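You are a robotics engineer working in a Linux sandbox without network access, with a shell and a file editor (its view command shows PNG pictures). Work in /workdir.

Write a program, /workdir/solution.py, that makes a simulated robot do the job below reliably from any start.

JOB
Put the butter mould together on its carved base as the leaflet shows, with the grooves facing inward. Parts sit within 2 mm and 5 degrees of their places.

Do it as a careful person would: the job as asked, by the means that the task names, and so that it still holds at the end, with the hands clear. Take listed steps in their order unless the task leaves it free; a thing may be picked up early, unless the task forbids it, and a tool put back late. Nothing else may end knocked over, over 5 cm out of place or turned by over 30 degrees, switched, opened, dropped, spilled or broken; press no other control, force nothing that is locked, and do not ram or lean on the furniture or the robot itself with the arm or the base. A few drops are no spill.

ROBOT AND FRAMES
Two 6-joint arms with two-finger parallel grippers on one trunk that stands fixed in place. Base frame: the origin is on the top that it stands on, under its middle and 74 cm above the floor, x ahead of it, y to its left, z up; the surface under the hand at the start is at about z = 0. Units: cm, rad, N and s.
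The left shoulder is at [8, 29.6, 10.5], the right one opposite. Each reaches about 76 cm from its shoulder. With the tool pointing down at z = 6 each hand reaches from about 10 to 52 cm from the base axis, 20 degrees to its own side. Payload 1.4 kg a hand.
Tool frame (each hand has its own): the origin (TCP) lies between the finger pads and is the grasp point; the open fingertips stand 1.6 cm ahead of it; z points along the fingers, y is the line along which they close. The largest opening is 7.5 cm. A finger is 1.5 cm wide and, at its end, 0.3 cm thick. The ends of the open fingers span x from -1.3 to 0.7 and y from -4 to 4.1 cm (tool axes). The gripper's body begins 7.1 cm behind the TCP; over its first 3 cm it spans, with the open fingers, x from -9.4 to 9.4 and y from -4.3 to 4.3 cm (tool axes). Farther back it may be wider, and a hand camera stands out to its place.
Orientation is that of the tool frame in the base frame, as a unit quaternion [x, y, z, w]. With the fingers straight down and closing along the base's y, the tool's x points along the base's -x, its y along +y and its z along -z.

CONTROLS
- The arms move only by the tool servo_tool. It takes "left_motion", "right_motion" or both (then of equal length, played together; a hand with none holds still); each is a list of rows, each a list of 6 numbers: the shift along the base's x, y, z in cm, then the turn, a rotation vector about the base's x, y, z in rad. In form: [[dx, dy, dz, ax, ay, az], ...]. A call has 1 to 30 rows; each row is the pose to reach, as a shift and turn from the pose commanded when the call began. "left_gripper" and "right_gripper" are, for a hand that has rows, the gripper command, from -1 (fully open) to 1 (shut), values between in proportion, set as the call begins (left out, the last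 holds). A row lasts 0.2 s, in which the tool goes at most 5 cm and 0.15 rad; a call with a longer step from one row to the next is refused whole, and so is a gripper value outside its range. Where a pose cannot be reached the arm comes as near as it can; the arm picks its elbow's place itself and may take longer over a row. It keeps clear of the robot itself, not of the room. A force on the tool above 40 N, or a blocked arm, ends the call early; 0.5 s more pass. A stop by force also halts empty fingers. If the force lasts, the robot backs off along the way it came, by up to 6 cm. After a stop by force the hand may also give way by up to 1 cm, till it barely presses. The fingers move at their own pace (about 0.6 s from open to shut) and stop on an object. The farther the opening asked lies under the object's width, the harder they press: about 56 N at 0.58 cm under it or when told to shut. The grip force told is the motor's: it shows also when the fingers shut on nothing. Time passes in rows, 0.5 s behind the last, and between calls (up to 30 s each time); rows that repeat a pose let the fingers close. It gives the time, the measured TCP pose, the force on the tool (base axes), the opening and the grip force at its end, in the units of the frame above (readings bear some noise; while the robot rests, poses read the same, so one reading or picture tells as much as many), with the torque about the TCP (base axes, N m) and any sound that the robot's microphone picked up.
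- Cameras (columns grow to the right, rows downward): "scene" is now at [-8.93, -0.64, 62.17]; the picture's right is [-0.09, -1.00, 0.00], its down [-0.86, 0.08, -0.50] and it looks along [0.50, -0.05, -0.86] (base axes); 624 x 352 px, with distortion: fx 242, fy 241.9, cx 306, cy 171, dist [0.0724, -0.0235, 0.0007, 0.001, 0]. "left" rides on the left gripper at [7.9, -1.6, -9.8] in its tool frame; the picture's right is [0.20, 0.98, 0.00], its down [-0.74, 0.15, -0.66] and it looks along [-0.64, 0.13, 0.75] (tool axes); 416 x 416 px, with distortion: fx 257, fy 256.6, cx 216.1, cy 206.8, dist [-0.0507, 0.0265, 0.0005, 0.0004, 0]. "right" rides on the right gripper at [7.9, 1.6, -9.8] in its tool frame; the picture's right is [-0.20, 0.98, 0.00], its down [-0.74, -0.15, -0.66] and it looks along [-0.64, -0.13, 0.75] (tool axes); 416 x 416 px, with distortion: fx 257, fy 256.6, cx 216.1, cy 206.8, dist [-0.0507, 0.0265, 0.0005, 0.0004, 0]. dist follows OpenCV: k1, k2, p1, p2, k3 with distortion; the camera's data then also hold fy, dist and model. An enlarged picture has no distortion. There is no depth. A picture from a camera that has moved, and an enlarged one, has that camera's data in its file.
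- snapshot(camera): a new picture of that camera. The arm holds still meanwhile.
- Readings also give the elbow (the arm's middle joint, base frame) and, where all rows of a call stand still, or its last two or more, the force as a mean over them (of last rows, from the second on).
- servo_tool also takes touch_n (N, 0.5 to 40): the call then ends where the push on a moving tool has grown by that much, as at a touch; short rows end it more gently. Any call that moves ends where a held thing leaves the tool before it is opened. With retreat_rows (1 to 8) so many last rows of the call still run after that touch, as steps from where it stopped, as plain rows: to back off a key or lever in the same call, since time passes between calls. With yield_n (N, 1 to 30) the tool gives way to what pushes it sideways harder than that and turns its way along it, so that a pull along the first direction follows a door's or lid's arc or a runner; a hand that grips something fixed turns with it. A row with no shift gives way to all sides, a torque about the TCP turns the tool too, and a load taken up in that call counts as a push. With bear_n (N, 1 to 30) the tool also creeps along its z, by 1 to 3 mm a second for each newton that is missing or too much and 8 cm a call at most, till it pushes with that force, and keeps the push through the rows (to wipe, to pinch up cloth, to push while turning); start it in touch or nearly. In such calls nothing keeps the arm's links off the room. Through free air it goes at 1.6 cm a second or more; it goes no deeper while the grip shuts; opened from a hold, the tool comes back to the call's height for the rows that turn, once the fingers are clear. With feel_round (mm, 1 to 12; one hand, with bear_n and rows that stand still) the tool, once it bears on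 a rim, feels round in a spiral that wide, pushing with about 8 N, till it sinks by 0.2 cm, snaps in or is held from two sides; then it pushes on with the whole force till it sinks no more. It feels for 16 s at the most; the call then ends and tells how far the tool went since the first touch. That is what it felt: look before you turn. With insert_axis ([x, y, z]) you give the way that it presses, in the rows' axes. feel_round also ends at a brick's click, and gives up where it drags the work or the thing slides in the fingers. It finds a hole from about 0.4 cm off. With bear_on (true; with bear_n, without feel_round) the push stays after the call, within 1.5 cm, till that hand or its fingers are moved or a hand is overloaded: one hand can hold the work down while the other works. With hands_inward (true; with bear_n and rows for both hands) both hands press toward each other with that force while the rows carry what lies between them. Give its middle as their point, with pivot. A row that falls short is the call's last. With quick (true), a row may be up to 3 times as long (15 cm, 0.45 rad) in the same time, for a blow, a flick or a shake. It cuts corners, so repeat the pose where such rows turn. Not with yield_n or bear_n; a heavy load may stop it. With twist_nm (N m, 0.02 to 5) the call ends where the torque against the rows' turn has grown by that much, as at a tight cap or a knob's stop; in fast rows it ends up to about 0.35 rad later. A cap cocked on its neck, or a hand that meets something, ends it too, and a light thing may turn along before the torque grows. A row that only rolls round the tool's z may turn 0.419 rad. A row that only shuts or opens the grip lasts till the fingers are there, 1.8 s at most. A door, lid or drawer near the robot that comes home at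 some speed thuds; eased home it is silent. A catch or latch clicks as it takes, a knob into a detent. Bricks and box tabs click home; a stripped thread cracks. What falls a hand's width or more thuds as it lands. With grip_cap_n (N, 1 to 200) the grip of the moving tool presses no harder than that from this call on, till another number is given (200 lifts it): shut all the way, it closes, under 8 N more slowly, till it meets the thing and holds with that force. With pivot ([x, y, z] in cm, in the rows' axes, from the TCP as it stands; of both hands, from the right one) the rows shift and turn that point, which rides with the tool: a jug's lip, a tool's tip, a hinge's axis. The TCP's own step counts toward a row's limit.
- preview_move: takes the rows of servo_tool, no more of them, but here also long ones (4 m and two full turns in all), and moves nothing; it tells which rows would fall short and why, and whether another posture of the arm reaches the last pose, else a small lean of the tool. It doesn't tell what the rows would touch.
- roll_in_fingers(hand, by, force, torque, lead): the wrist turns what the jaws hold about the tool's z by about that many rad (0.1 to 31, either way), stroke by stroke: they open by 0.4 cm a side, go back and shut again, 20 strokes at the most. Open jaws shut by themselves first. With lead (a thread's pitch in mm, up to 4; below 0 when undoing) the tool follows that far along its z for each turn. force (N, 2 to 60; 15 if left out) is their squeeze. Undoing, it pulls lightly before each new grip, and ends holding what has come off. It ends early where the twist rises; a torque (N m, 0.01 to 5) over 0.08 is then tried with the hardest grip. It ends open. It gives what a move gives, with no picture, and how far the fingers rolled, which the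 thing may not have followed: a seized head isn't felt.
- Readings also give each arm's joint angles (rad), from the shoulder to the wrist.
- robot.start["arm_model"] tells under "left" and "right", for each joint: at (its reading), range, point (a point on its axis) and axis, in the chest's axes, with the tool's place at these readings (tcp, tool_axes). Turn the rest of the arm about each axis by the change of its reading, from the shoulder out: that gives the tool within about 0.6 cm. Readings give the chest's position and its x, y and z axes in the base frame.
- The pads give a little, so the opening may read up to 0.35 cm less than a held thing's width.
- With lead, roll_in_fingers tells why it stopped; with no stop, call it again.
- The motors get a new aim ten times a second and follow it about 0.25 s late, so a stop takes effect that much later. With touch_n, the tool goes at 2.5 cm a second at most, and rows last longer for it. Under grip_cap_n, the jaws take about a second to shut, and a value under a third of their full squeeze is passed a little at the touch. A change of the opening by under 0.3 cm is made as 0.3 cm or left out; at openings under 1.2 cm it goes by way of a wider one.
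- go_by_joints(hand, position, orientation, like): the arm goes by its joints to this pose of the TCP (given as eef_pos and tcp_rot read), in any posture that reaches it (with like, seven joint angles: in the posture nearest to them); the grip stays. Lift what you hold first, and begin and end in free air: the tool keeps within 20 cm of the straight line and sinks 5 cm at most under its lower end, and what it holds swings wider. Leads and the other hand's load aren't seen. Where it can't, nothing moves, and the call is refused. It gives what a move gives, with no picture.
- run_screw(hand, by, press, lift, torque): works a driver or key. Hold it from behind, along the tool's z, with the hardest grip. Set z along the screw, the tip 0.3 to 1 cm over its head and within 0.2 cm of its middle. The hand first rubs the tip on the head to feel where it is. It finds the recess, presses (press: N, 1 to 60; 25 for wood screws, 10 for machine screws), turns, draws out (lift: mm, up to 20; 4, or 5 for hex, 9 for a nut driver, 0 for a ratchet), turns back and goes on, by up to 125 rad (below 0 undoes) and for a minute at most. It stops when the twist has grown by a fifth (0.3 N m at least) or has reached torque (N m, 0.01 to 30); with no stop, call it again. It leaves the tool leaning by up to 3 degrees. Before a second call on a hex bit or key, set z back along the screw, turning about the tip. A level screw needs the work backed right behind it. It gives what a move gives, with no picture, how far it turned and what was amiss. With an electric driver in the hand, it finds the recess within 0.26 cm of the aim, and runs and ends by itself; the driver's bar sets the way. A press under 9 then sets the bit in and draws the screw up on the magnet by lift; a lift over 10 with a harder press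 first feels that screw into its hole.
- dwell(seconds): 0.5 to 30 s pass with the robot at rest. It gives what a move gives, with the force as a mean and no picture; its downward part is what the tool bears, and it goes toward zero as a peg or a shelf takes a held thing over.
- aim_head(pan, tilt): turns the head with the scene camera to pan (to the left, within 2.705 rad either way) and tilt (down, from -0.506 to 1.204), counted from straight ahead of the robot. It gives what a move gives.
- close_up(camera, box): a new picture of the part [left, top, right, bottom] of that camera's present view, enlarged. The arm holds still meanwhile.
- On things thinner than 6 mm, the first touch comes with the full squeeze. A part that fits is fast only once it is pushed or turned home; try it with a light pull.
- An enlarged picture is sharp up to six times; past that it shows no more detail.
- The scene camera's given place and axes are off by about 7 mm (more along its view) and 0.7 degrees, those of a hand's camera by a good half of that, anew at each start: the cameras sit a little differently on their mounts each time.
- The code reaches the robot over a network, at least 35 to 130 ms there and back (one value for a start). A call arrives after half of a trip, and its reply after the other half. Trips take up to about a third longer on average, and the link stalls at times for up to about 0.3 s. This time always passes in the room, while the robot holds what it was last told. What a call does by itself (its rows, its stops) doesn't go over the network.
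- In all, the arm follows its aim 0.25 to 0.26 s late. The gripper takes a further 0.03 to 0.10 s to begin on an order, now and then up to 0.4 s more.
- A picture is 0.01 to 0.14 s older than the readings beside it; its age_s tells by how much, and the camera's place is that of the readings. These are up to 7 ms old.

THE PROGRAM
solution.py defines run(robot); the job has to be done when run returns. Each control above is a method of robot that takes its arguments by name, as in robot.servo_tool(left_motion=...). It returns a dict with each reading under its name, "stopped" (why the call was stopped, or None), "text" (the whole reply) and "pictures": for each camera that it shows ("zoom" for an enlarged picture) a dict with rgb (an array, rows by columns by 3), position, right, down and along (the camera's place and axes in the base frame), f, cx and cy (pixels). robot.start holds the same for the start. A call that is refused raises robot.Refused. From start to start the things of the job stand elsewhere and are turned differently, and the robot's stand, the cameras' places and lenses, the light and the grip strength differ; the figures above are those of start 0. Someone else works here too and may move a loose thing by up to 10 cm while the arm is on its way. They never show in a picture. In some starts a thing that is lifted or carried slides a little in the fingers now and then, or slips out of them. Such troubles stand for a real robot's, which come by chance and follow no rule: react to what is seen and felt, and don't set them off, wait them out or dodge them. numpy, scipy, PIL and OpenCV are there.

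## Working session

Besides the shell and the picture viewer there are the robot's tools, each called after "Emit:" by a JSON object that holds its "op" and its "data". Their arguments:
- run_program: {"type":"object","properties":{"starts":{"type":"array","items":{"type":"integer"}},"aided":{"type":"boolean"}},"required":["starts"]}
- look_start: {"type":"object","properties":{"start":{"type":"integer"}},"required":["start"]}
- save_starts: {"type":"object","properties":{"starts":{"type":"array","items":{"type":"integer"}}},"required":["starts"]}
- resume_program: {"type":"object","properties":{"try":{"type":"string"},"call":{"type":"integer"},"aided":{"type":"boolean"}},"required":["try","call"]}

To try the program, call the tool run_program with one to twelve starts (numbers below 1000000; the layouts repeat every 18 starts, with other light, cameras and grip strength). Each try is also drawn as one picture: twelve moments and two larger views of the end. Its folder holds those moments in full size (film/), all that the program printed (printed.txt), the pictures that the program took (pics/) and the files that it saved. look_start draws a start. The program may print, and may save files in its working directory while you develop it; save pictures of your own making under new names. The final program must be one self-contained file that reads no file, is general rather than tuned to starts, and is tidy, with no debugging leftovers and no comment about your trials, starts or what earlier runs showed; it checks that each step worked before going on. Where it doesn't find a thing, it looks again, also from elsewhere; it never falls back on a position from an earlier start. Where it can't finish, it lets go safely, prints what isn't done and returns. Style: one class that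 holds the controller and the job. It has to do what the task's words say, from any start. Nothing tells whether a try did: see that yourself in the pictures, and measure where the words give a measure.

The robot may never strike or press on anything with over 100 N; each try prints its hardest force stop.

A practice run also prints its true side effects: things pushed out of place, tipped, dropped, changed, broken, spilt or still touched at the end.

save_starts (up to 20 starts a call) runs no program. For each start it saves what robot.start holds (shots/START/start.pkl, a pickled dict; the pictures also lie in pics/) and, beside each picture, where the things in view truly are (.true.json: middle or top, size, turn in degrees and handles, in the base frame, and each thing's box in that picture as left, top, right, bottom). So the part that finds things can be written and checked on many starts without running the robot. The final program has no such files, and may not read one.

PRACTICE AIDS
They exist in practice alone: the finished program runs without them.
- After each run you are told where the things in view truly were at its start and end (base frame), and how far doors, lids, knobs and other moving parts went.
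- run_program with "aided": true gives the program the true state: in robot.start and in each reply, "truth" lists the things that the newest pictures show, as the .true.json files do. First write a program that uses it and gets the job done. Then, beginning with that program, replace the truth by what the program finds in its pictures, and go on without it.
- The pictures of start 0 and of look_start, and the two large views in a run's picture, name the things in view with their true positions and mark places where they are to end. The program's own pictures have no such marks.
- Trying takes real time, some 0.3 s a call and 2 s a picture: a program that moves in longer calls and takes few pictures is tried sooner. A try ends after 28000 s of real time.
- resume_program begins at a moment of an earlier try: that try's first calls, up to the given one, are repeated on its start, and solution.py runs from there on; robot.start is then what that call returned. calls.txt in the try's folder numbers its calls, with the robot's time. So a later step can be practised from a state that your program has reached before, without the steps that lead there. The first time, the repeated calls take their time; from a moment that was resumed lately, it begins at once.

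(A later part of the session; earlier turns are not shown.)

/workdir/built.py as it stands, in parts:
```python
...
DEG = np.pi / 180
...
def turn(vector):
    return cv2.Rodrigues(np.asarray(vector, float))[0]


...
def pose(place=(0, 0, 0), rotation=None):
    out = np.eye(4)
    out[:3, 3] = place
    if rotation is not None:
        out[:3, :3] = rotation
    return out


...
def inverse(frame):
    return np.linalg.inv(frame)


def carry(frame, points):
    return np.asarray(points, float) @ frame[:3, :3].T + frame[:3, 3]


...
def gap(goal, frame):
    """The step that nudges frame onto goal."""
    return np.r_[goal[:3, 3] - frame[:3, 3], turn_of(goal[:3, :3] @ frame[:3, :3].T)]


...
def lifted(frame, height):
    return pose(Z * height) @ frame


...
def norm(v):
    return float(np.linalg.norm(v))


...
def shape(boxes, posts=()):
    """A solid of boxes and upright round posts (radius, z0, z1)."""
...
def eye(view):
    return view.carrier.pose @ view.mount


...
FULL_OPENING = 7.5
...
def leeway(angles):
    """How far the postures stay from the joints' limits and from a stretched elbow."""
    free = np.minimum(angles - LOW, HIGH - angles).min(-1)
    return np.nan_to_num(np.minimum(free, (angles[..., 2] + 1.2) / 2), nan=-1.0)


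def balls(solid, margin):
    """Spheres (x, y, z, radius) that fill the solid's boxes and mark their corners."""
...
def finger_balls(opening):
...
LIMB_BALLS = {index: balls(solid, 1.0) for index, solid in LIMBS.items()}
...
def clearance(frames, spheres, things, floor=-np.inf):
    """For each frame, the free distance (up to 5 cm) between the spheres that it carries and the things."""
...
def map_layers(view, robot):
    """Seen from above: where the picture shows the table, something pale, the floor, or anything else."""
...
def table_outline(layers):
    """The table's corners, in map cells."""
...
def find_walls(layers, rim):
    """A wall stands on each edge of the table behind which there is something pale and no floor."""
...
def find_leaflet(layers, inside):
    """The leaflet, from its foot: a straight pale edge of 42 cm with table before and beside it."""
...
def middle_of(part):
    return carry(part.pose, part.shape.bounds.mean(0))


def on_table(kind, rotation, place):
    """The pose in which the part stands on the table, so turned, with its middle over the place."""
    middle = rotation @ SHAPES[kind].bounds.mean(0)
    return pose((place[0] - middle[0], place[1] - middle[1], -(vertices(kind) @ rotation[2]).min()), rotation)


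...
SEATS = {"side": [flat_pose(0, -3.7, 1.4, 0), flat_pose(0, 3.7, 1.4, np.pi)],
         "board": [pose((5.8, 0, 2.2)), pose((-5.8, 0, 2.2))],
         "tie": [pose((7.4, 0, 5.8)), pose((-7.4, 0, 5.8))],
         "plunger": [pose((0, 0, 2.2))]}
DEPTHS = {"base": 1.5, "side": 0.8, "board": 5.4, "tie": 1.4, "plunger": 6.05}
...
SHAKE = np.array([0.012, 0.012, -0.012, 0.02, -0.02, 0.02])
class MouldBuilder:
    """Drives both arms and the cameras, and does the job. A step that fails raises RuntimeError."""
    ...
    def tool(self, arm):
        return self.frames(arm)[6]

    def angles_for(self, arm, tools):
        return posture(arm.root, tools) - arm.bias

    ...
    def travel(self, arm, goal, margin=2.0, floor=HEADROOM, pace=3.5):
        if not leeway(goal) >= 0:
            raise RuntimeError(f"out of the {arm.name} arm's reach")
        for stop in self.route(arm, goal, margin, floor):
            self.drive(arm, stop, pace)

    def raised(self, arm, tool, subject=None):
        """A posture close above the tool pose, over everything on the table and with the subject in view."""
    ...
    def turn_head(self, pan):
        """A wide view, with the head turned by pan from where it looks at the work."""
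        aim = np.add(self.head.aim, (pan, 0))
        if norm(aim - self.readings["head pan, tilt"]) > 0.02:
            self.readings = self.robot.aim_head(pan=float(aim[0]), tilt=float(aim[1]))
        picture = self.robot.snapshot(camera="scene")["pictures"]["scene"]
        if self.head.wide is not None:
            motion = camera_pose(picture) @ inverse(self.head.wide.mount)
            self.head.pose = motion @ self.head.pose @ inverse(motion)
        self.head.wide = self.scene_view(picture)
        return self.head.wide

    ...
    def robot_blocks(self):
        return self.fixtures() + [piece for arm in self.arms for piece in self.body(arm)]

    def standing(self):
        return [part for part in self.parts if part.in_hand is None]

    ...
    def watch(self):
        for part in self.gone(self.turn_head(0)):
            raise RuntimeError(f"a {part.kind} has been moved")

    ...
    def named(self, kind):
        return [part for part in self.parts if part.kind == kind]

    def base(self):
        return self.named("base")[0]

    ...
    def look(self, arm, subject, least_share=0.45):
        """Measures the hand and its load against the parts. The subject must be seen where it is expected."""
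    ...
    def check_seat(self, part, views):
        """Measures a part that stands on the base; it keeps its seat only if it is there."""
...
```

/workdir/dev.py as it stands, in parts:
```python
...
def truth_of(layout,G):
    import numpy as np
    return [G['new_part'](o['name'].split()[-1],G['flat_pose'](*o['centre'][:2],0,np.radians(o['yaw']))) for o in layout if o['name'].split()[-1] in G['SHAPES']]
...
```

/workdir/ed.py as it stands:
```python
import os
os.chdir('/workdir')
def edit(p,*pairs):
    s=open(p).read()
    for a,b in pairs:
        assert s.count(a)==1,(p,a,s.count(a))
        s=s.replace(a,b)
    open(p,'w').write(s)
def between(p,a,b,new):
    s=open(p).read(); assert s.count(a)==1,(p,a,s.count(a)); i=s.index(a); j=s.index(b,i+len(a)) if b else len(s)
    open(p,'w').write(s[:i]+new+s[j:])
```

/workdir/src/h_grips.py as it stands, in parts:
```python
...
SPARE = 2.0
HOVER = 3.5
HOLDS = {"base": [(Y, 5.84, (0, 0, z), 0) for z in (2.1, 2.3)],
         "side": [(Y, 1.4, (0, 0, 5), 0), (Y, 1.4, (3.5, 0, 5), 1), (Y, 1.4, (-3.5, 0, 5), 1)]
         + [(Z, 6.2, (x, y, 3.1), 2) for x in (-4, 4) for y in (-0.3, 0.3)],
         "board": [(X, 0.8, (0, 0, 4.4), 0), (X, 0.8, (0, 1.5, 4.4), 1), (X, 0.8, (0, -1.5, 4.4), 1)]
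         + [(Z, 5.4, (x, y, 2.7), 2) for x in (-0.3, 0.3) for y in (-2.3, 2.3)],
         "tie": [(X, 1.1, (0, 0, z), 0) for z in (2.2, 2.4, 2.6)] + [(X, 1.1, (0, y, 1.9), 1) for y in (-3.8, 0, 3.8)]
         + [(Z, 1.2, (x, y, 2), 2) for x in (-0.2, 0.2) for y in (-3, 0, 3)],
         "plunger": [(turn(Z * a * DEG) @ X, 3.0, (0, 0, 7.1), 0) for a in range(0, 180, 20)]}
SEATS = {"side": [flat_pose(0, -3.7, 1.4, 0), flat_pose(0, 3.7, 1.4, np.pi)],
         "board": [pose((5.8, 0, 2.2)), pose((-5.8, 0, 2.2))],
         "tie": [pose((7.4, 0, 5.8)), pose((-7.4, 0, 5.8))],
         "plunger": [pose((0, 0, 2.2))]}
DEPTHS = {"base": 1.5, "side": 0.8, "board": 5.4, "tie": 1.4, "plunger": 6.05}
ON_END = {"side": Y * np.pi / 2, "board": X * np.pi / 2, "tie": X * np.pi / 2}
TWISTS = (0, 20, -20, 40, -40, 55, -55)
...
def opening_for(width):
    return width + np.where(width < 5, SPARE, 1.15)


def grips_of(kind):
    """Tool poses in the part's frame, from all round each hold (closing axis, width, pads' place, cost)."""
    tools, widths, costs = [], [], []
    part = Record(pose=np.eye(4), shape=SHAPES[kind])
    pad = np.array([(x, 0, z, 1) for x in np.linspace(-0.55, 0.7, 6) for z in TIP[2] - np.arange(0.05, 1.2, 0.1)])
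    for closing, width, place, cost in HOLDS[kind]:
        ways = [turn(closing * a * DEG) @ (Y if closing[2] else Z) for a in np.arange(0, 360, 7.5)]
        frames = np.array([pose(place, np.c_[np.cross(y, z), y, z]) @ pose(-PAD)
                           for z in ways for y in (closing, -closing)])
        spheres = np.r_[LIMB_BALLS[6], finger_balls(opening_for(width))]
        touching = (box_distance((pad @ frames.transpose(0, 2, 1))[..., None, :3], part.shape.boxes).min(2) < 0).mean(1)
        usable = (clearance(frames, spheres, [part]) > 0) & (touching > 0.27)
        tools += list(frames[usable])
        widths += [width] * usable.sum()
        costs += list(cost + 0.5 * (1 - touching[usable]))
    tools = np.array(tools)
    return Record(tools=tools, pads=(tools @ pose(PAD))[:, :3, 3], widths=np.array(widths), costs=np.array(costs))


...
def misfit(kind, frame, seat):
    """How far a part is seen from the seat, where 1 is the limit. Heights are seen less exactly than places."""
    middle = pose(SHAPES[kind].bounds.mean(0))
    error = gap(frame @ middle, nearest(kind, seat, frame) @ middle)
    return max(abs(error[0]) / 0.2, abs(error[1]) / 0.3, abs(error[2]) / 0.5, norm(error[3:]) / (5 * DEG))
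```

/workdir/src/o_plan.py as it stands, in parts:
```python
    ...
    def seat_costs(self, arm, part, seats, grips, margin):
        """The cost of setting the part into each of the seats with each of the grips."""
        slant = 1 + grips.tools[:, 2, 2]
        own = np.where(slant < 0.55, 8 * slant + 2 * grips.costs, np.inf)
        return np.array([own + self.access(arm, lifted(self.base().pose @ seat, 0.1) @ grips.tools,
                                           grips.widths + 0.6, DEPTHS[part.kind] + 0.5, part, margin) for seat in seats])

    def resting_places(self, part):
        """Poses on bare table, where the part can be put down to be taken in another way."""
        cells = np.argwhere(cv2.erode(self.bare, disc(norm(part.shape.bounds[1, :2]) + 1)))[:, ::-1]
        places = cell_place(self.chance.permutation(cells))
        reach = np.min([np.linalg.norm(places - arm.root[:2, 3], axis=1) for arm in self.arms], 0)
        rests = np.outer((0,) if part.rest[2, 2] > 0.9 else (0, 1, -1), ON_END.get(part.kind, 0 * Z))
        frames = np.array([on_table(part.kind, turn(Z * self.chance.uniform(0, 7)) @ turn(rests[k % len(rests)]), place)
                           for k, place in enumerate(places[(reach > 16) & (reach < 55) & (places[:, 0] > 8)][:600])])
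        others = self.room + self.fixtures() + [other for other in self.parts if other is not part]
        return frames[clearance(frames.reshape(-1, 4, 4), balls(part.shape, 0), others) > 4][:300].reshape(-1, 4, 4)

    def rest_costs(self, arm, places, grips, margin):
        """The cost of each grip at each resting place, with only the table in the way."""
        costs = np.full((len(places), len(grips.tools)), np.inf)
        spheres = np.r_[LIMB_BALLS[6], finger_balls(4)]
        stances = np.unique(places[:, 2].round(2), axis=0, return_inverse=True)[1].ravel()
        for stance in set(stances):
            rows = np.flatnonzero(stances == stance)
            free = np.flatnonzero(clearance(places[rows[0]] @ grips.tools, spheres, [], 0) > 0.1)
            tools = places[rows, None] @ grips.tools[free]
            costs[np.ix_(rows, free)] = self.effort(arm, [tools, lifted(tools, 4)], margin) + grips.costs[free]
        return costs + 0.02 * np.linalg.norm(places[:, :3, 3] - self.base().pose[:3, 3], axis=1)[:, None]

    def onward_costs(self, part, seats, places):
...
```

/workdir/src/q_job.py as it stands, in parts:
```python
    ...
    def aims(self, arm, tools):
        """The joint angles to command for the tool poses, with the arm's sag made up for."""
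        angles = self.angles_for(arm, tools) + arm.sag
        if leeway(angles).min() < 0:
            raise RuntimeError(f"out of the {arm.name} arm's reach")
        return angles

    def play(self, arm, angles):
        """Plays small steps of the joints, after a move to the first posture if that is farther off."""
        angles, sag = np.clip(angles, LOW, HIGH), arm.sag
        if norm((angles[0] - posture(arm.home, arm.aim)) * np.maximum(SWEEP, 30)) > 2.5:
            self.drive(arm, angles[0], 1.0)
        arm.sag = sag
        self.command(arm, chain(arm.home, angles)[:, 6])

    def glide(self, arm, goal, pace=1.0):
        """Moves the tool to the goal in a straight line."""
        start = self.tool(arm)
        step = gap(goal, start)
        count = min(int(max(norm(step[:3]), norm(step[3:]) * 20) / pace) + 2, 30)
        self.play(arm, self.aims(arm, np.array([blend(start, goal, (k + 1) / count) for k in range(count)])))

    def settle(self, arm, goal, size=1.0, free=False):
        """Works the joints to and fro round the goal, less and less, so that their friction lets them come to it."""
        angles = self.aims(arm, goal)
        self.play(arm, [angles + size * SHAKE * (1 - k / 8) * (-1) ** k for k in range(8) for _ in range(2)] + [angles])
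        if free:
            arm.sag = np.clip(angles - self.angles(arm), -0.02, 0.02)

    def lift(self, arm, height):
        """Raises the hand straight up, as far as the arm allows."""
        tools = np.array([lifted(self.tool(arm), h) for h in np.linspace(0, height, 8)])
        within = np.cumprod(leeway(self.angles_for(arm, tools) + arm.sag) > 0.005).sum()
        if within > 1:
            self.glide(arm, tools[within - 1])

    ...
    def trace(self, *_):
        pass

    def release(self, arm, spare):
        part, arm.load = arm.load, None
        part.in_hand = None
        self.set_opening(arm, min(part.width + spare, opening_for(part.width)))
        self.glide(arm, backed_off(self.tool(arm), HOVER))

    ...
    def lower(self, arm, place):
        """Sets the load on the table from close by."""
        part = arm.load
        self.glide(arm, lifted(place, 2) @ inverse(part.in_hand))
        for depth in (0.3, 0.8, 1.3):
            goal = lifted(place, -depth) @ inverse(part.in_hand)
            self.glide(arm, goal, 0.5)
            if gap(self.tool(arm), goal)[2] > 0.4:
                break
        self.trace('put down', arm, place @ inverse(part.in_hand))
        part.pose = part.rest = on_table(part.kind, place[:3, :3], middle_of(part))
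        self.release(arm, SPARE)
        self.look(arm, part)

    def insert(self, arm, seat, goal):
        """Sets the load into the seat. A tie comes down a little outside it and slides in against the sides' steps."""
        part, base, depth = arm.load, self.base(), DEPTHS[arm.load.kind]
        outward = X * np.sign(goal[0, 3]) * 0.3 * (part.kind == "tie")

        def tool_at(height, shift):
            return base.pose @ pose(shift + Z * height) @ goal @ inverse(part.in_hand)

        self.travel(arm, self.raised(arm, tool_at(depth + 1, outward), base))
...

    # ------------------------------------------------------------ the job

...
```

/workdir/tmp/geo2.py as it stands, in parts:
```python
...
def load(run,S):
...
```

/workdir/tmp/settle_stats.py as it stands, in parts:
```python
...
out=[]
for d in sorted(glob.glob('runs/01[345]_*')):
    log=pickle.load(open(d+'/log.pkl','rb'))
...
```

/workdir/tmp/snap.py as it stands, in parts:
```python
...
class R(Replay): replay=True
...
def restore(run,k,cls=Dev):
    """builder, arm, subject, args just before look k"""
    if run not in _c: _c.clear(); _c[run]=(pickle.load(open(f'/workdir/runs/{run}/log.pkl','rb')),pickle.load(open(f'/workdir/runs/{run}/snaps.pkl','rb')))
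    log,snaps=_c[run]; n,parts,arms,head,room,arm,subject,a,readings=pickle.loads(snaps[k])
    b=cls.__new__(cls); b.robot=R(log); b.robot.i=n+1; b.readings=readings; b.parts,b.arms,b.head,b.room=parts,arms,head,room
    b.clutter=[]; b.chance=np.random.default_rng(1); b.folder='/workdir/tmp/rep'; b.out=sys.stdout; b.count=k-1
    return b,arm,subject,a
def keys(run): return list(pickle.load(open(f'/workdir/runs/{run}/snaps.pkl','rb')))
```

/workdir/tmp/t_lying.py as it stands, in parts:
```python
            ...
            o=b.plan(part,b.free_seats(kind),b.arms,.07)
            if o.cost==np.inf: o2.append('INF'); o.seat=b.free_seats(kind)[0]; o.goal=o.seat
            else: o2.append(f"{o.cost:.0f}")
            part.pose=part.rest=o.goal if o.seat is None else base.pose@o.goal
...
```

View /workdir/tmp/v.jpg

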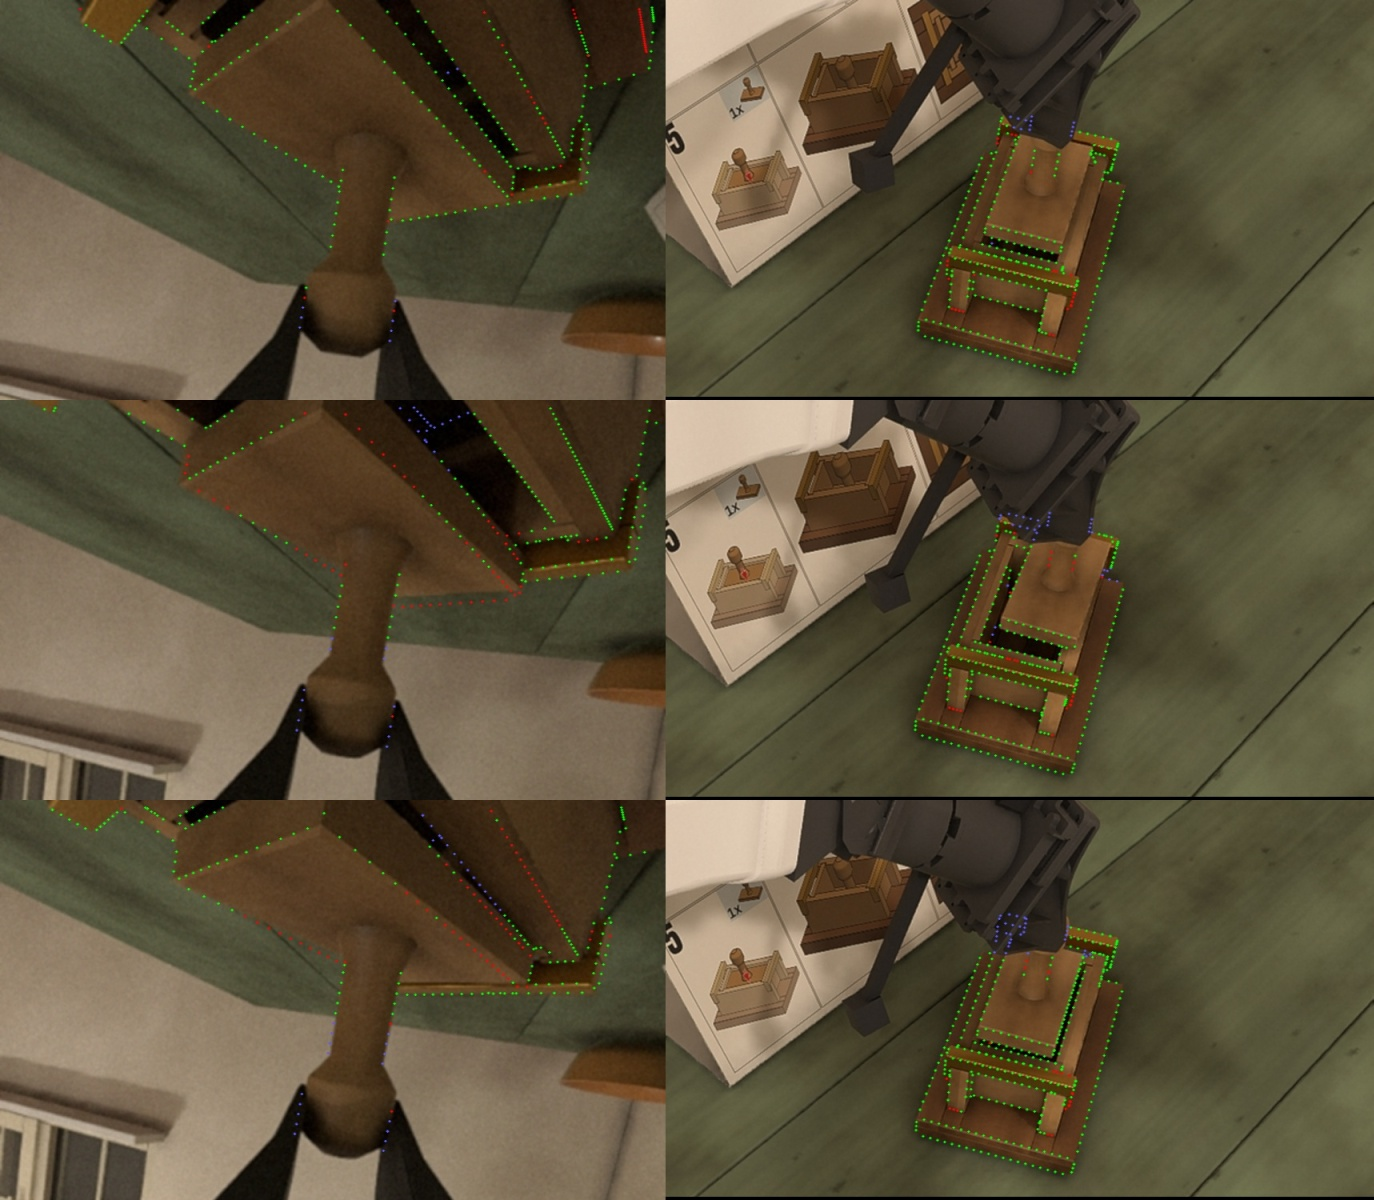

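```bash
cd /workdir && cat > tmp/movers.py <<'E'
import pickle,glob,re,numpy as np
LAY=pickle.load(open('/workdir/tmp/layouts.pkl','rb'))
for d in sorted(glob.glob('/workdir/runs/*/dev.txt')):
    s=int(d.split('start')[1].split('/')[0]); L=[(o['name'].split()[-1],np.array(o['centre'][:2])) for o in LAY[s%18]]
    t=open(d).read(); m=re.search(r'survey: (.*)',t)
    if not m: continue
    P=[(k,np.array([float(x),float(y)])) for k,x,y in re.findall(r'(\w+)\(([-\d.]+),([-\d.]+)',m.group(1))]
    e=np.array([min((p-q for n,q in L if n==k),key=np.linalg.norm) for k,p in P]); e-=np.median(e,0)
    print(d.split('/')[-2],np.abs(e).max().round(1),'|',';'.join(re.findall(r'TROUBLE (.*)',t))[:150])
E
python3 tmp/movers.py
```

```text
011_start10 0.3 | 
011_start12 0.3 | 
011_start2 0.7 | 
011_start9 0.1 | 
012_start12 0.3 | the plunger is not where it was;the plunger is not where it was;the plunger is not where it was
012_start2 0.6 | 
012_start4 0.1 | 
012_start9 0.1 | 
013_start19 0.2 | the left arm cannot rise;the left arm cannot rise;the left arm cannot rise;the left arm cannot rise;the left arm cannot rise;the left arm cannot rise;
013_start21 0.2 | row 1 steps farther than a row can; nothing moved
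013_start25 0.2 | the right hand does not see the parts where they were;the right hand does not see the parts where they were;the right hand does not see the parts wher
013_start26 0.2 | the side slipped out of the fingers;no way to take the tie;no way to take the tie;no way to take the tie;no way to take the tie;no way to take the tie
014_start32 0.2 | 
014_start37 0.4 | the side slipped out of the fingers
014_start43 0.5 | 
014_start44 0.3 | 
015_start54 0.3 | 
015_start59 0.2 | the right hand does not see the parts where they were
015_start60 0.2 | 
015_start65 0.2 | the right hand does not see the parts where they were;out of the right arm's reach;the plunger slipped out of the fingers;no way to take the plunger;n
```

```bash
cd /workdir && cat > tmp/t1.py <<'E'
exec(open('/workdir/tmp/snap.py').read())
for run in ('015_start59','015_start65','015_start54'):
    last=None
    for k in keys(run):
        b,arm,subject,a=restore(run,k)
        sides=[p for p in b.named('side') if p.seat is not None]
        if len(sides)<2 or arm.load is None: continue
        rel=inverse(b.base().pose)@arm.load.pose; d=DEPTHS[arm.load.kind]; seat=min(SEATS[arm.load.kind],key=lambda s:norm(s[:3,3]-rel[:3,3]))
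        if not abs(rel[2,3]-seat[2,3]-d-.3)<.35: continue
        o=[]
        for s in sides:
            p=np.array([seat[0,3],s.seat[1,3],7.6]); o.append((carry(s.rest@inverse(s.seat),p)-p)*10)
        print(run[4:],k,arm.load.kind,o[0].round(1),o[1].round(1),'mean',np.mean(o,0).round(1))
E
python3 tmp/t1.py
```

```text
start59 19 board [ 0.5  0.3 -0.3] [0.4 0.1 0.2] mean [ 0.5  0.2 -0.1]
start59 28 board [1.1 0.4 0.9] [1.  0.  0.8] mean [1.  0.2 0.8]
start59 36 tie [ 0.7 -0.7 -0.3] [ 0.6 -0.7 -0.7] mean [ 0.6 -0.7 -0.5]
start59 42 tie [0.8 0.4 1.4] [ 0.8 -0.5  1.2] mean [ 0.8 -0.1  1.3]
start59 43 tie [0.7 0.4 1.2] [ 0.7 -0.7  1.2] mean [ 0.7 -0.2  1.2]
start59 49 plunger [ 0.7 -0.2  0.2] [0.4 0.2 0.3] mean [ 0.5 -0.   0.3]
start59 50 plunger [ 1.  -0.   0.1] [0.8 0.1 0.2] mean [0.9 0.  0.1]
start59 53 plunger [ 1.1  0.4 -0.1] [ 1.1  0.2 -0.2] mean [ 1.1  0.3 -0.2]
start59 57 plunger [ 0.7  0.4 -0.1] [0.8 0.4 0. ] mean [ 0.8  0.4 -0. ]
start65 19 board [-0.3  0.3  0.5] [-0.3  0.9  1.2] mean [-0.3  0.6  0.8]
start65 22 board [0.2 0.7 0.9] [0.3 0.9 1.4] mean [0.2 0.8 1.2]
start65 29 board [0.2 0.4 0.7] [0.6 0.6 0.6] mean [0.4 0.5 0.7]
start65 35 tie [-0.1  1.4  1.1] [-0.2  1.8  1. ] mean [-0.1  1.6  1. ]
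start65 36 tie [-0.1  1.3  1. ] [-0.2  1.6  1.2] mean [-0.2  1.4  1.1]
start65 42 tie [0.5 0.3 0.9] [0.6 1.1 0.5] mean [0.6 0.7 0.7]
start65 43 tie [0.6 0.7 0.8] [0.6 1.3 0.2] mean [0.6 1.  0.5]
start65 49 plunger [0.6 0.8 1.2] [0.4 0.9 0.8] mean [0.5 0.8 1. ]
start65 50 plunger [0.6 0.6 1. ] [0.3 0.7 0.6] mean [0.4 0.7 0.8]
start65 56 plunger [0.5 0.7 1.2] [0.5 0.3 0.8] mean [0.5 0.5 1. ]
start54 19 board [0.  0.2 1. ] [-0.4  0.1  0.8] mean [-0.2  0.1  0.9]
start54 26 board [0.4 0.1 0.6] [ 0.7 -0.1 -0. ] mean [0.6 0.  0.3]
start54 33 tie [ 0.3  0.4 -0.8] [ 0.1 -0.2 -0.6] mean [ 0.2  0.1 -0.7]
start54 39 tie [0.4 0.6 1.1] [0.8 0.1 1.6] mean [0.6 0.4 1.4]
start54 40 tie [0.6 0.6 1.2] [ 0.3 -0.3  1.2] mean [0.4 0.2 1.2]
start54 47 plunger [0.7 0.2 0.3] [0.4 0.2 0.2] mean [0.5 0.2 0.2]
```

```bash
cd /workdir && cp -r src tmp/src_015 && python3 - <<'E'
from ed import *
between('src/h_grips.py','HOLDS = {','SEATS = {','''HOLDS = {"base": [(Y, 5.84, (0, 0, z), 0) for z in (2.1, 2.3)],
         "side": [(Y, 1.4, (x, 0, 5), abs(x) / 3.5) for x in (-3.5, 0, 3.5)]
         + [(Z, 6.2, (x, 0, 3.1), 2) for x in (-4, 4)],
         "board": [(X, 0.8, (0, y, 4.4), abs(y) / 1.5) for y in (-1.5, 0, 1.5)]
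         + [(Z, 5.4, (0, y, 2.7), 2) for y in (-2.3, 2.3)] + [(Y, 6.9, (0, 0, 4.2), 4)],
         "tie": [(X, 1.1, (0, 0, z), 0) for z in (2.2, 2.4, 2.6)] + [(X, 1.1, (0, y, 1.9), 1) for y in (-3.8, 0, 3.8)]
         + [(Z, 1.2, (0, y, 2), 2) for y in (-3, 0, 3)],
         "plunger": [(turn(Z * a * DEG) @ X, 3.0, (0, 0, 7.1), 0) for a in range(0, 180, 20)]
         + [(Z, 1.25, (x, y, 0.62), 3) for x in (-4.4, 4.4) for y in (-2, 2)]}
''')
edit('src/h_grips.py',
('"plunger": 6.05}','"plunger": 5.4}'),
('ON_END = {"side": Y * np.pi / 2, "board": X * np.pi / 2, "tie": X * np.pi / 2}','TIPPED = {"side": Y * 90 * DEG, "board": X * 90 * DEG, "tie": X * 90 * DEG, "plunger": X * 101 * DEG}'),
('    return width + np.where(width < 5, SPARE, 1.15)\n','''    return np.minimum(width + np.where(width < 5, SPARE, 1.15), FULL_OPENING)


def sunk(frames, thin, half):
    """The tool poses, shifted across a flat part till the fingertips are all but level with its far face."""
    tips = finger_balls(0)
    tips = tips[tips[:, 2] > 0]
    down = np.sign(frames[:, :3, 2] @ thin + 1e-6)[:, None] * thin
    return np.array([pose(way * (half - 0.05 - (carry(frame, tips[:, :3]) @ way + tips[:, 3]).max())) @ frame
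                     for frame, way in zip(frames, down)])
'''),
('''    for closing, width, place, cost in HOLDS[kind]:
''','''    size = part.shape.bounds[1] - part.shape.bounds[0]
    for closing, width, place, cost in HOLDS[kind]:
'''),
('''        spheres = np.r_[LIMB_BALLS[6], finger_balls(opening_for(width))]
''','''        if size.min() < 2 and not closing[size.argmin()]:
            frames = sunk(frames, np.eye(3)[size.argmin()], size.min() / 2)
        spheres = np.r_[LIMB_BALLS[6], finger_balls(opening_for(width))]
'''),
('(touching > 0.27)','(touching > (0.27 if cost < 2 else 0.15))'))
edit('src/o_plan.py',
('''        rests = np.outer((0,) if part.rest[2, 2] > 0.9 else (0, 1, -1), ON_END.get(part.kind, 0 * Z))
        frames = np.array([on_table(part.kind, turn(Z * self.chance.uniform(0, 7)) @ turn(rests[k % len(rests)]), place)
''','''        rests = [np.eye(3)]
        if part.rest[2, 2] < 0.9:
            rests += [part.rest[:3, :3], turn(TIPPED[part.kind]), turn(-TIPPED[part.kind])]
        frames = np.array([on_table(part.kind, turn(Z * self.chance.uniform(0, 7)) @ rests[k % len(rests)], place)
'''),
('spheres, [], 0) > 0.1)','spheres, [], 0) > 0.02)'),
('[:600])])','[:250 * len(rests)])])'),
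('''        return frames[clearance(frames.reshape(-1, 4, 4), balls(part.shape, 0), others) > 4][:300].reshape(-1, 4, 4)''',
 '''        return frames[clearance(frames, balls(part.shape, 0), others) > 4]'''),
('''[:250 * len(rests)])])
''','''[:500])])
'''))
edit('src/o_plan.py',('''[:500])])
''','''[:600])])
        frames = frames.reshape(-1, 4, 4)
'''))
E
cat src/o_plan.py | sed -n 48,66p; timeout 560 python3 tmp/t_lying.py 0 1 2 3 4 5 6 7 8
```

```text
                                           grips.widths + 0.6, DEPTHS[part.kind] + 0.5, part, margin) for seat in seats])

    def resting_places(self, part):
        """Poses on bare table, where the part can be put down to be taken in another way."""
        cells = np.argwhere(cv2.erode(self.bare, disc(norm(part.shape.bounds[1, :2]) + 1)))[:, ::-1]
        places = cell_place(self.chance.permutation(cells))
        reach = np.min([np.linalg.norm(places - arm.root[:2, 3], axis=1) for arm in self.arms], 0)
        rests = [np.eye(3)]
        if part.rest[2, 2] < 0.9:
            rests += [part.rest[:3, :3], turn(TIPPED[part.kind]), turn(-TIPPED[part.kind])]
        frames = np.array([on_table(part.kind, turn(Z * self.chance.uniform(0, 7)) @ rests[k % len(rests)], place)
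                           for k, place in enumerate(places[(reach > 16) & (reach < 55) & (places[:, 0] > 8)][:600])])
        frames = frames.reshape(-1, 4, 4)
        others = self.room + self.fixtures() + [other for other in self.parts if other is not part]
        return frames[clearance(frames, balls(part.shape, 0), others) > 4]

    def rest_costs(self, arm, places, grips, margin):
        """The cost of each grip at each resting place, with only the table in the way."""
        costs = np.full((len(places), len(grips.tools)), np.inf)
{'base': 36, 'side': 274, 'board': 517, 'tie': 744, 'plunger': 778}
0 16 si2:16>2 si2:17>4 bo1:19>0 bo1:18>4 ti1:23>7 ti1:25>12>4 pl1:17>10>0
1 14 si2:INF si1:16>3 bo2:9 bo2:9>0 ti1:18>11 ti2:22>16>2 pl2:22>14>6
2 16 si2:28>16>2 si2:16>2 bo1:30>18>0 bo1:18>4 ti2:29>9 ti1:21>3 pl2:20>13>5
3 12 si2:27>16>2 si1:16>5 bo1:19>0 bo2:11 ti2:INF ti1:17>8 pl1:10>0
4 15 si2:16>3 si1:16>4 bo2:11>11>9>0 bo1:18>11>4 ti2:16>3 ti2:INF pl2:20>10>0
5 9 si1:16>2 si2:17>2 bo1:18>4 bo1:18>4 ti2:INF ti2:16>5 pl2:21>6
6 24 si2:16>2 si1:17>2 bo2:11>11>11>9 bo2:9>0 ti1:17>10 ti1:38>18>10 pl1:10>0
7 15 si2:23>10>0 si1:24>10 bo2:9 bo2:11>4 ti1:17>3 ti1:17>11 pl2:20>6
8 10 si1:16>6 si2:23>11 bo2:8 bo2:4 ti1:17>4 ti1:17>3 pl1:10>0
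```

```bash
cd /workdir && python3 - <<'E'
from ed import *
edit('src/o_plan.py',('np.where(slant < 0.55, 8 * slant + 2 * grips.costs, np.inf)','np.where(slant < 0.55, 8 * slant + 100 * np.maximum(slant - 0.22, 0) + 2 * grips.costs, np.inf)'))
edit('tmp/t_lying.py',('''o2.append('INF')''','''o2.append(f'INF{middle_of(part)[:2].round()}yaw{np.degrees(np.arctan2(*part.pose[1::-1,0 if kind=="side" else 1])):.0f}')'''),
('''o2.append(f"{o.cost:.0f}")''','''o2.append(f"{o.cost:.0f}"+('' if o.seat is not None else 'u' if o.goal[2,2]>.9 else 'e' if abs(o.goal[2,0 if kind=='side' else 1])>.9 else 'l')+('*' if o.width>6.5 else ''))'''))
E
(timeout 560 python3 tmp/t_lying.py 0 1 2 3 4 5 6 7 8 > tmp/o1.txt &  sleep 3; timeout 560 python3 tmp/t_lying.py 9 10 11 12 13 14 15 16 17 > tmp/o2.txt; wait); cat tmp/o1.txt tmp/o2.txt
```

```text
{'base': 36, 'side': 274, 'board': 517, 'tie': 744, 'plunger': 778}
0 15 si2:16e>2 si2:17e>6 bo1:19u*>0 bo1:20e>6 ti1:23e>11e>4 ti1:24e>4 pl1:17e>10u>0
1 15 si2:INF[54. 40.]yaw-121 si1:16e>3 bo2:10u>0 bo2:9u>0 ti1:18e>11 ti2:22e>16u>2 pl2:25e>17e>10u>0
2 19 si2:28l>16e>2 si2:16e>2 bo1:30l>18u*>0 bo1:21e>7 ti2:29e>9 ti1:21e>3 pl2:25e>18e>18e>12u>2
3 13 si2:27l>16e>2 si1:16e>9u>0 bo1:19u*>0 bo2:14 ti2:INF[ 73. -29.]yaw-31 ti1:17e>3 pl1:10u>0
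4 17 si2:16e>3 si1:16e>4 bo2:14e>11u>0 bo1:21e>13u>0 ti2:23e>10 ti2:INF[ 66. -27.]yaw13 pl2:25e>17e>10u>0
5 11 si1:16e>2 si2:17e>2 bo1:21e>6 bo1:20u*>1 ti2:INF[ 69. -32.]yaw-68 ti2:16e>6 pl2:25e>10u>0
6 21 si2:16e>2 si1:17e>2 bo2:14e>14e>14e>9u>0 bo2:9u>0 ti1:17e>10 ti1:38l>18e>10 pl1:10u>0
7 16 si2:23e>10u>0 si1:24e>10 bo2:10u>0 bo2:14e>6 ti1:17e>3 ti1:17e>11 pl2:25e>10u>0
8 11 si1:16e>6 si2:23e>11 bo2:11 bo2:6 ti1:17e>4 ti1:17e>3 pl1:10u>0
{'base': 36, 'side': 274, 'board': 517, 'tie': 744, 'plunger': 778}
9 15 si2:29l>16e>2 si1:16e>3 bo2:11u>0 bo2:9u>0 ti1:17e>3 ti1:18e>4 pl2:26e>10u>1
10 19 si2:28l>16e>3 si1:16e>3 bo1:30l>30l>20e>9u>0 bo1:21e>14e>9u>0 ti2:16e>8 ti1:18e>4 pl2:25e>10u>0
11 13 si2:16e>2 si1:16e>2 bo1:21e>6 bo2:13 ti2:15e>3 ti1:18e>4 pl2:25e>10u>0
12 17 si1:16e>2 si2:24e>10u>0 bo2:10u>0 bo1:21e>11 ti2:16e>4 ti2:21e>4 pl2:30e>23e>10u>0
13 16 si1:16e>2 si1:17e>4 bo2:17e>9u>0 bo2:14u>1 ti1:23e>8 ti1:18e>11 pl2:25e>10u>0
14 13 si1:16e>2 si2:17e>3 bo2:9u>0 bo2:10u>1 ti1:17e>3 ti1:23e>8 pl1:11u>1
15 10 si1:16e>2 si2:16e>2 bo1:31l>19u*>0 bo1:19u*>0 ti2:INF[ 69. -25.]yaw-22 ti1:18e>4 pl1:10u>0
16 13 si2:17e>2 si2:17e>6 bo2:13 bo2:10u>1 ti1:18e>4 ti2:16e>4 pl2:32e>10u>1
17 14 si1:17e>2 si1:16e>2 bo1:21e>6 bo2:16e>7 ti1:17e>9 ti2:INF[ 75. -32.]yaw12 pl2:29e>10u>0
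```

```bash
cd /workdir && python3 - <<'E'
from ed import *
edit('src/o_plan.py',
('''        return costs + 0.02 * np.linalg.norm(places[:, :3, 3] - self.base().pose[:3, 3], axis=1)[:, None]
''','''        apart = np.min([np.linalg.norm(places[:, :2, 3] - part.pose[:2, 3], axis=1) for part in self.standing()], 0)
        return costs + np.interp(apart, (8, 20, 60), (1.2, 0, 0.6))[:, None]
'''),
('''        """The cost of each grip at each resting place, with only the table in the way."""''',
 '''        """The cost of each grip at each resting place, with only the table in the way. Crowded places cost more."""'''))
between('src/q_job.py','    def insert(self','    # ------------------------------------------------------------ the job','''    def rim_offset(self, goal):
        """Once both sides stand: how far their upper rim is seen off its true place, beside the goal."""
        sides = [side for side in self.named("side") if side.seat is not None]
        spots = [np.array([goal[0, 3], side.seat[1, 3], RIM]) for side in sides]
        offsets = [carry(side.rest @ inverse(side.seat), spot) - spot for side, spot in zip(sides, spots)]
        return np.mean(offsets, 0) * (1, 1, 0) if len(sides) == 2 else 0 * Z

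    def insert(self, arm, seat, goal):
        """Sets the load into the seat. A tie comes down a little outside it and slides in against the sides' steps."""
        part, base, depth = arm.load, self.base(), DEPTHS[arm.load.kind]
        outward = X * np.sign(goal[0, 3]) * 0.3 * (part.kind == "tie")

        def tool_at(height, shift=outward):
            return base.pose @ pose(shift + self.rim_offset(goal) + Z * height) @ goal @ inverse(part.in_hand)

        self.travel(arm, self.raised(arm, tool_at(depth + 1.2), base))
        self.watch()
        self.look(arm, base)
        self.travel(arm, self.angles_for(arm, tool_at(depth + 1.2)), 0.8, 0.0, 2.0)
        self.settle(arm, tool_at(depth + 1.2), free=True)
        self.look(arm, base)
        for attempt in range(5):
            shift = outward + self.chance.normal(0, 0.03 * attempt, 3) * (1, 1, 0)
            self.settle(arm, tool_at(depth + 0.45, shift), free=True)
            self.look(arm, base)
            self.trace('hover seen', arm, tool_at(depth + 0.45, shift))
            if self.enter(arm, tool_at(depth, shift)) and self.push_home(arm, seat, tool_at, outward):
                break
            self.lift(arm, gap(tool_at(depth + 0.8), self.tool(arm))[2])
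        else:
            raise RuntimeError(f"the {part.kind} does not go in")
        part.on_base, part.seat, part.rest, part.pose = True, seat, goal, base.pose @ goal
        self.release(arm, 0.75)
        self.check_seat(part, self.look(arm, part, 0))

    def enter(self, arm, mouth):
        """Works the load down past the tool pose in which it meets the seat's mouth. Tells whether it went in."""
        angles = self.aims(arm, np.array([lifted(mouth, height) for height in np.linspace(0.4, -0.7, 20)]))
        self.play(arm, np.r_[angles + SHAKE * 0.8 * (-1) ** (np.arange(20)[:, None] // 2), angles[-1:]])
        self.trace('entered', arm, lifted(mouth, -0.7))
        if self.above(arm, mouth) > -0.3:
            self.settle(arm, lifted(mouth, -0.7), 1.5)
            self.trace('wiggled', arm, lifted(mouth, -0.7))
        return self.above(arm, mouth) < -0.3

    def push_home(self, arm, seat, tool_at, outward):
        """Lowers a load that has entered its seat, as long as it follows. Tells whether the pictures show it there."""
        depth = DEPTHS[arm.load.kind]
        for height in np.linspace(depth - 0.7, -0.1, int(depth / 1.5) + 2)[1:]:
            self.glide(arm, tool_at(height), 0.4)
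            if self.above(arm, tool_at(height)) > 1.2:
                return False
        for push in (0.4, 0.8):
            if outward.any() or push > 0.4:
                self.settle(arm, tool_at(-0.4 * push, -push * outward), 0.8)
            self.look(arm, self.base())
            self.trace('down seen', arm, tool_at(0, 0 * X))
            guided = depth > 2
            if misfit(arm.load.kind, inverse(self.base().pose) @ arm.load.pose, seat) < (2.5 if guided else 0.9):
                return True
        return False

''')
edit('src/q_job.py',
('''        if leeway(angles).min() < 0:
''','''        if leeway(angles).min() < -0.05:
'''),
('''            arm.sag = np.clip(angles - self.angles(arm), -0.02, 0.02)
''','''            arm.sag = 0.35 * arm.sag + 0.65 * np.clip(angles - self.angles(arm), -0.02, 0.02)
'''),
('''            if gap(self.tool(arm), goal)[2] > 0.4:
''','''            if self.above(arm, goal) > 0.4:
'''),
('''    def lift(self, arm, height):''','''    def above(self, arm, tool):
        return self.tool(arm)[2, 3] - tool[2, 3]

    def lift(self, arm, height):'''),
('self.lift(arm, gap(tool_at(depth + 0.8), self.tool(arm))[2])','self.lift(arm, -self.above(arm, tool_at(depth + 0.8)))'))
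edit('src/h_grips.py',('HOVER = 3.5\n','HOVER = 3.5\nRIM = 7.6\n'))
E
cat > tmp/t_clutter.py <<'E'
exec(open('/workdir/tmp/snap.py').read())
ims=[]
for d in sorted(glob.glob('runs/01[345]_*')):
    log=pickle.load(open(d+'/log.pkl','rb')); r=R(log); b=MouldBuilder(r)
    r.i=[e[0] for e in log].index('aim_head'); b.readings=log[r.i-1][2]
    views=[b.turn_head(p) for p in (.6,-.6,0)]
    layers=np.any([map_layers(v,b.robot_blocks()) for v in views],0); layers[...,1:]&=~layers[...,:1]
    rim=table_outline(layers); b.table=cv2.fillConvexPoly(np.zeros(layers.shape[:2],np.uint8),rim,1)
    b.room=find_walls(layers,rim)+find_leaflet(layers,b.table)
    b.parts=truth_of(pickle.load(open('tmp/layouts.pkl','rb'))[int(d.split('start')[1])%18],globals())
    pickle.dump((layers,b.table,b.room,b.parts,views[2].mount),open(f'tmp/map_{d[5:]}.pkl','wb'))
    im=np.zeros(layers.shape[:2]+(3,),np.uint8); im[layers[...,0]]=(0,120,0); im[layers[...,3]]=(200,200,200); im[layers[...,2]]=(200,60,60)
    cv2.polylines(im,[rim],True,(255,255,0)); ims.append(cv2.resize(im.transpose(1,0,2)[::-1,::-1],None,fx=.85,fy=.85))
cv2.imwrite('tmp/v.jpg',np.vstack([np.hstack(ims[i:i+4]) for i in range(0,12,4)])[...,::-1])
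E
python3 tmp/t_clutter.py
```

```text
(no output)
```

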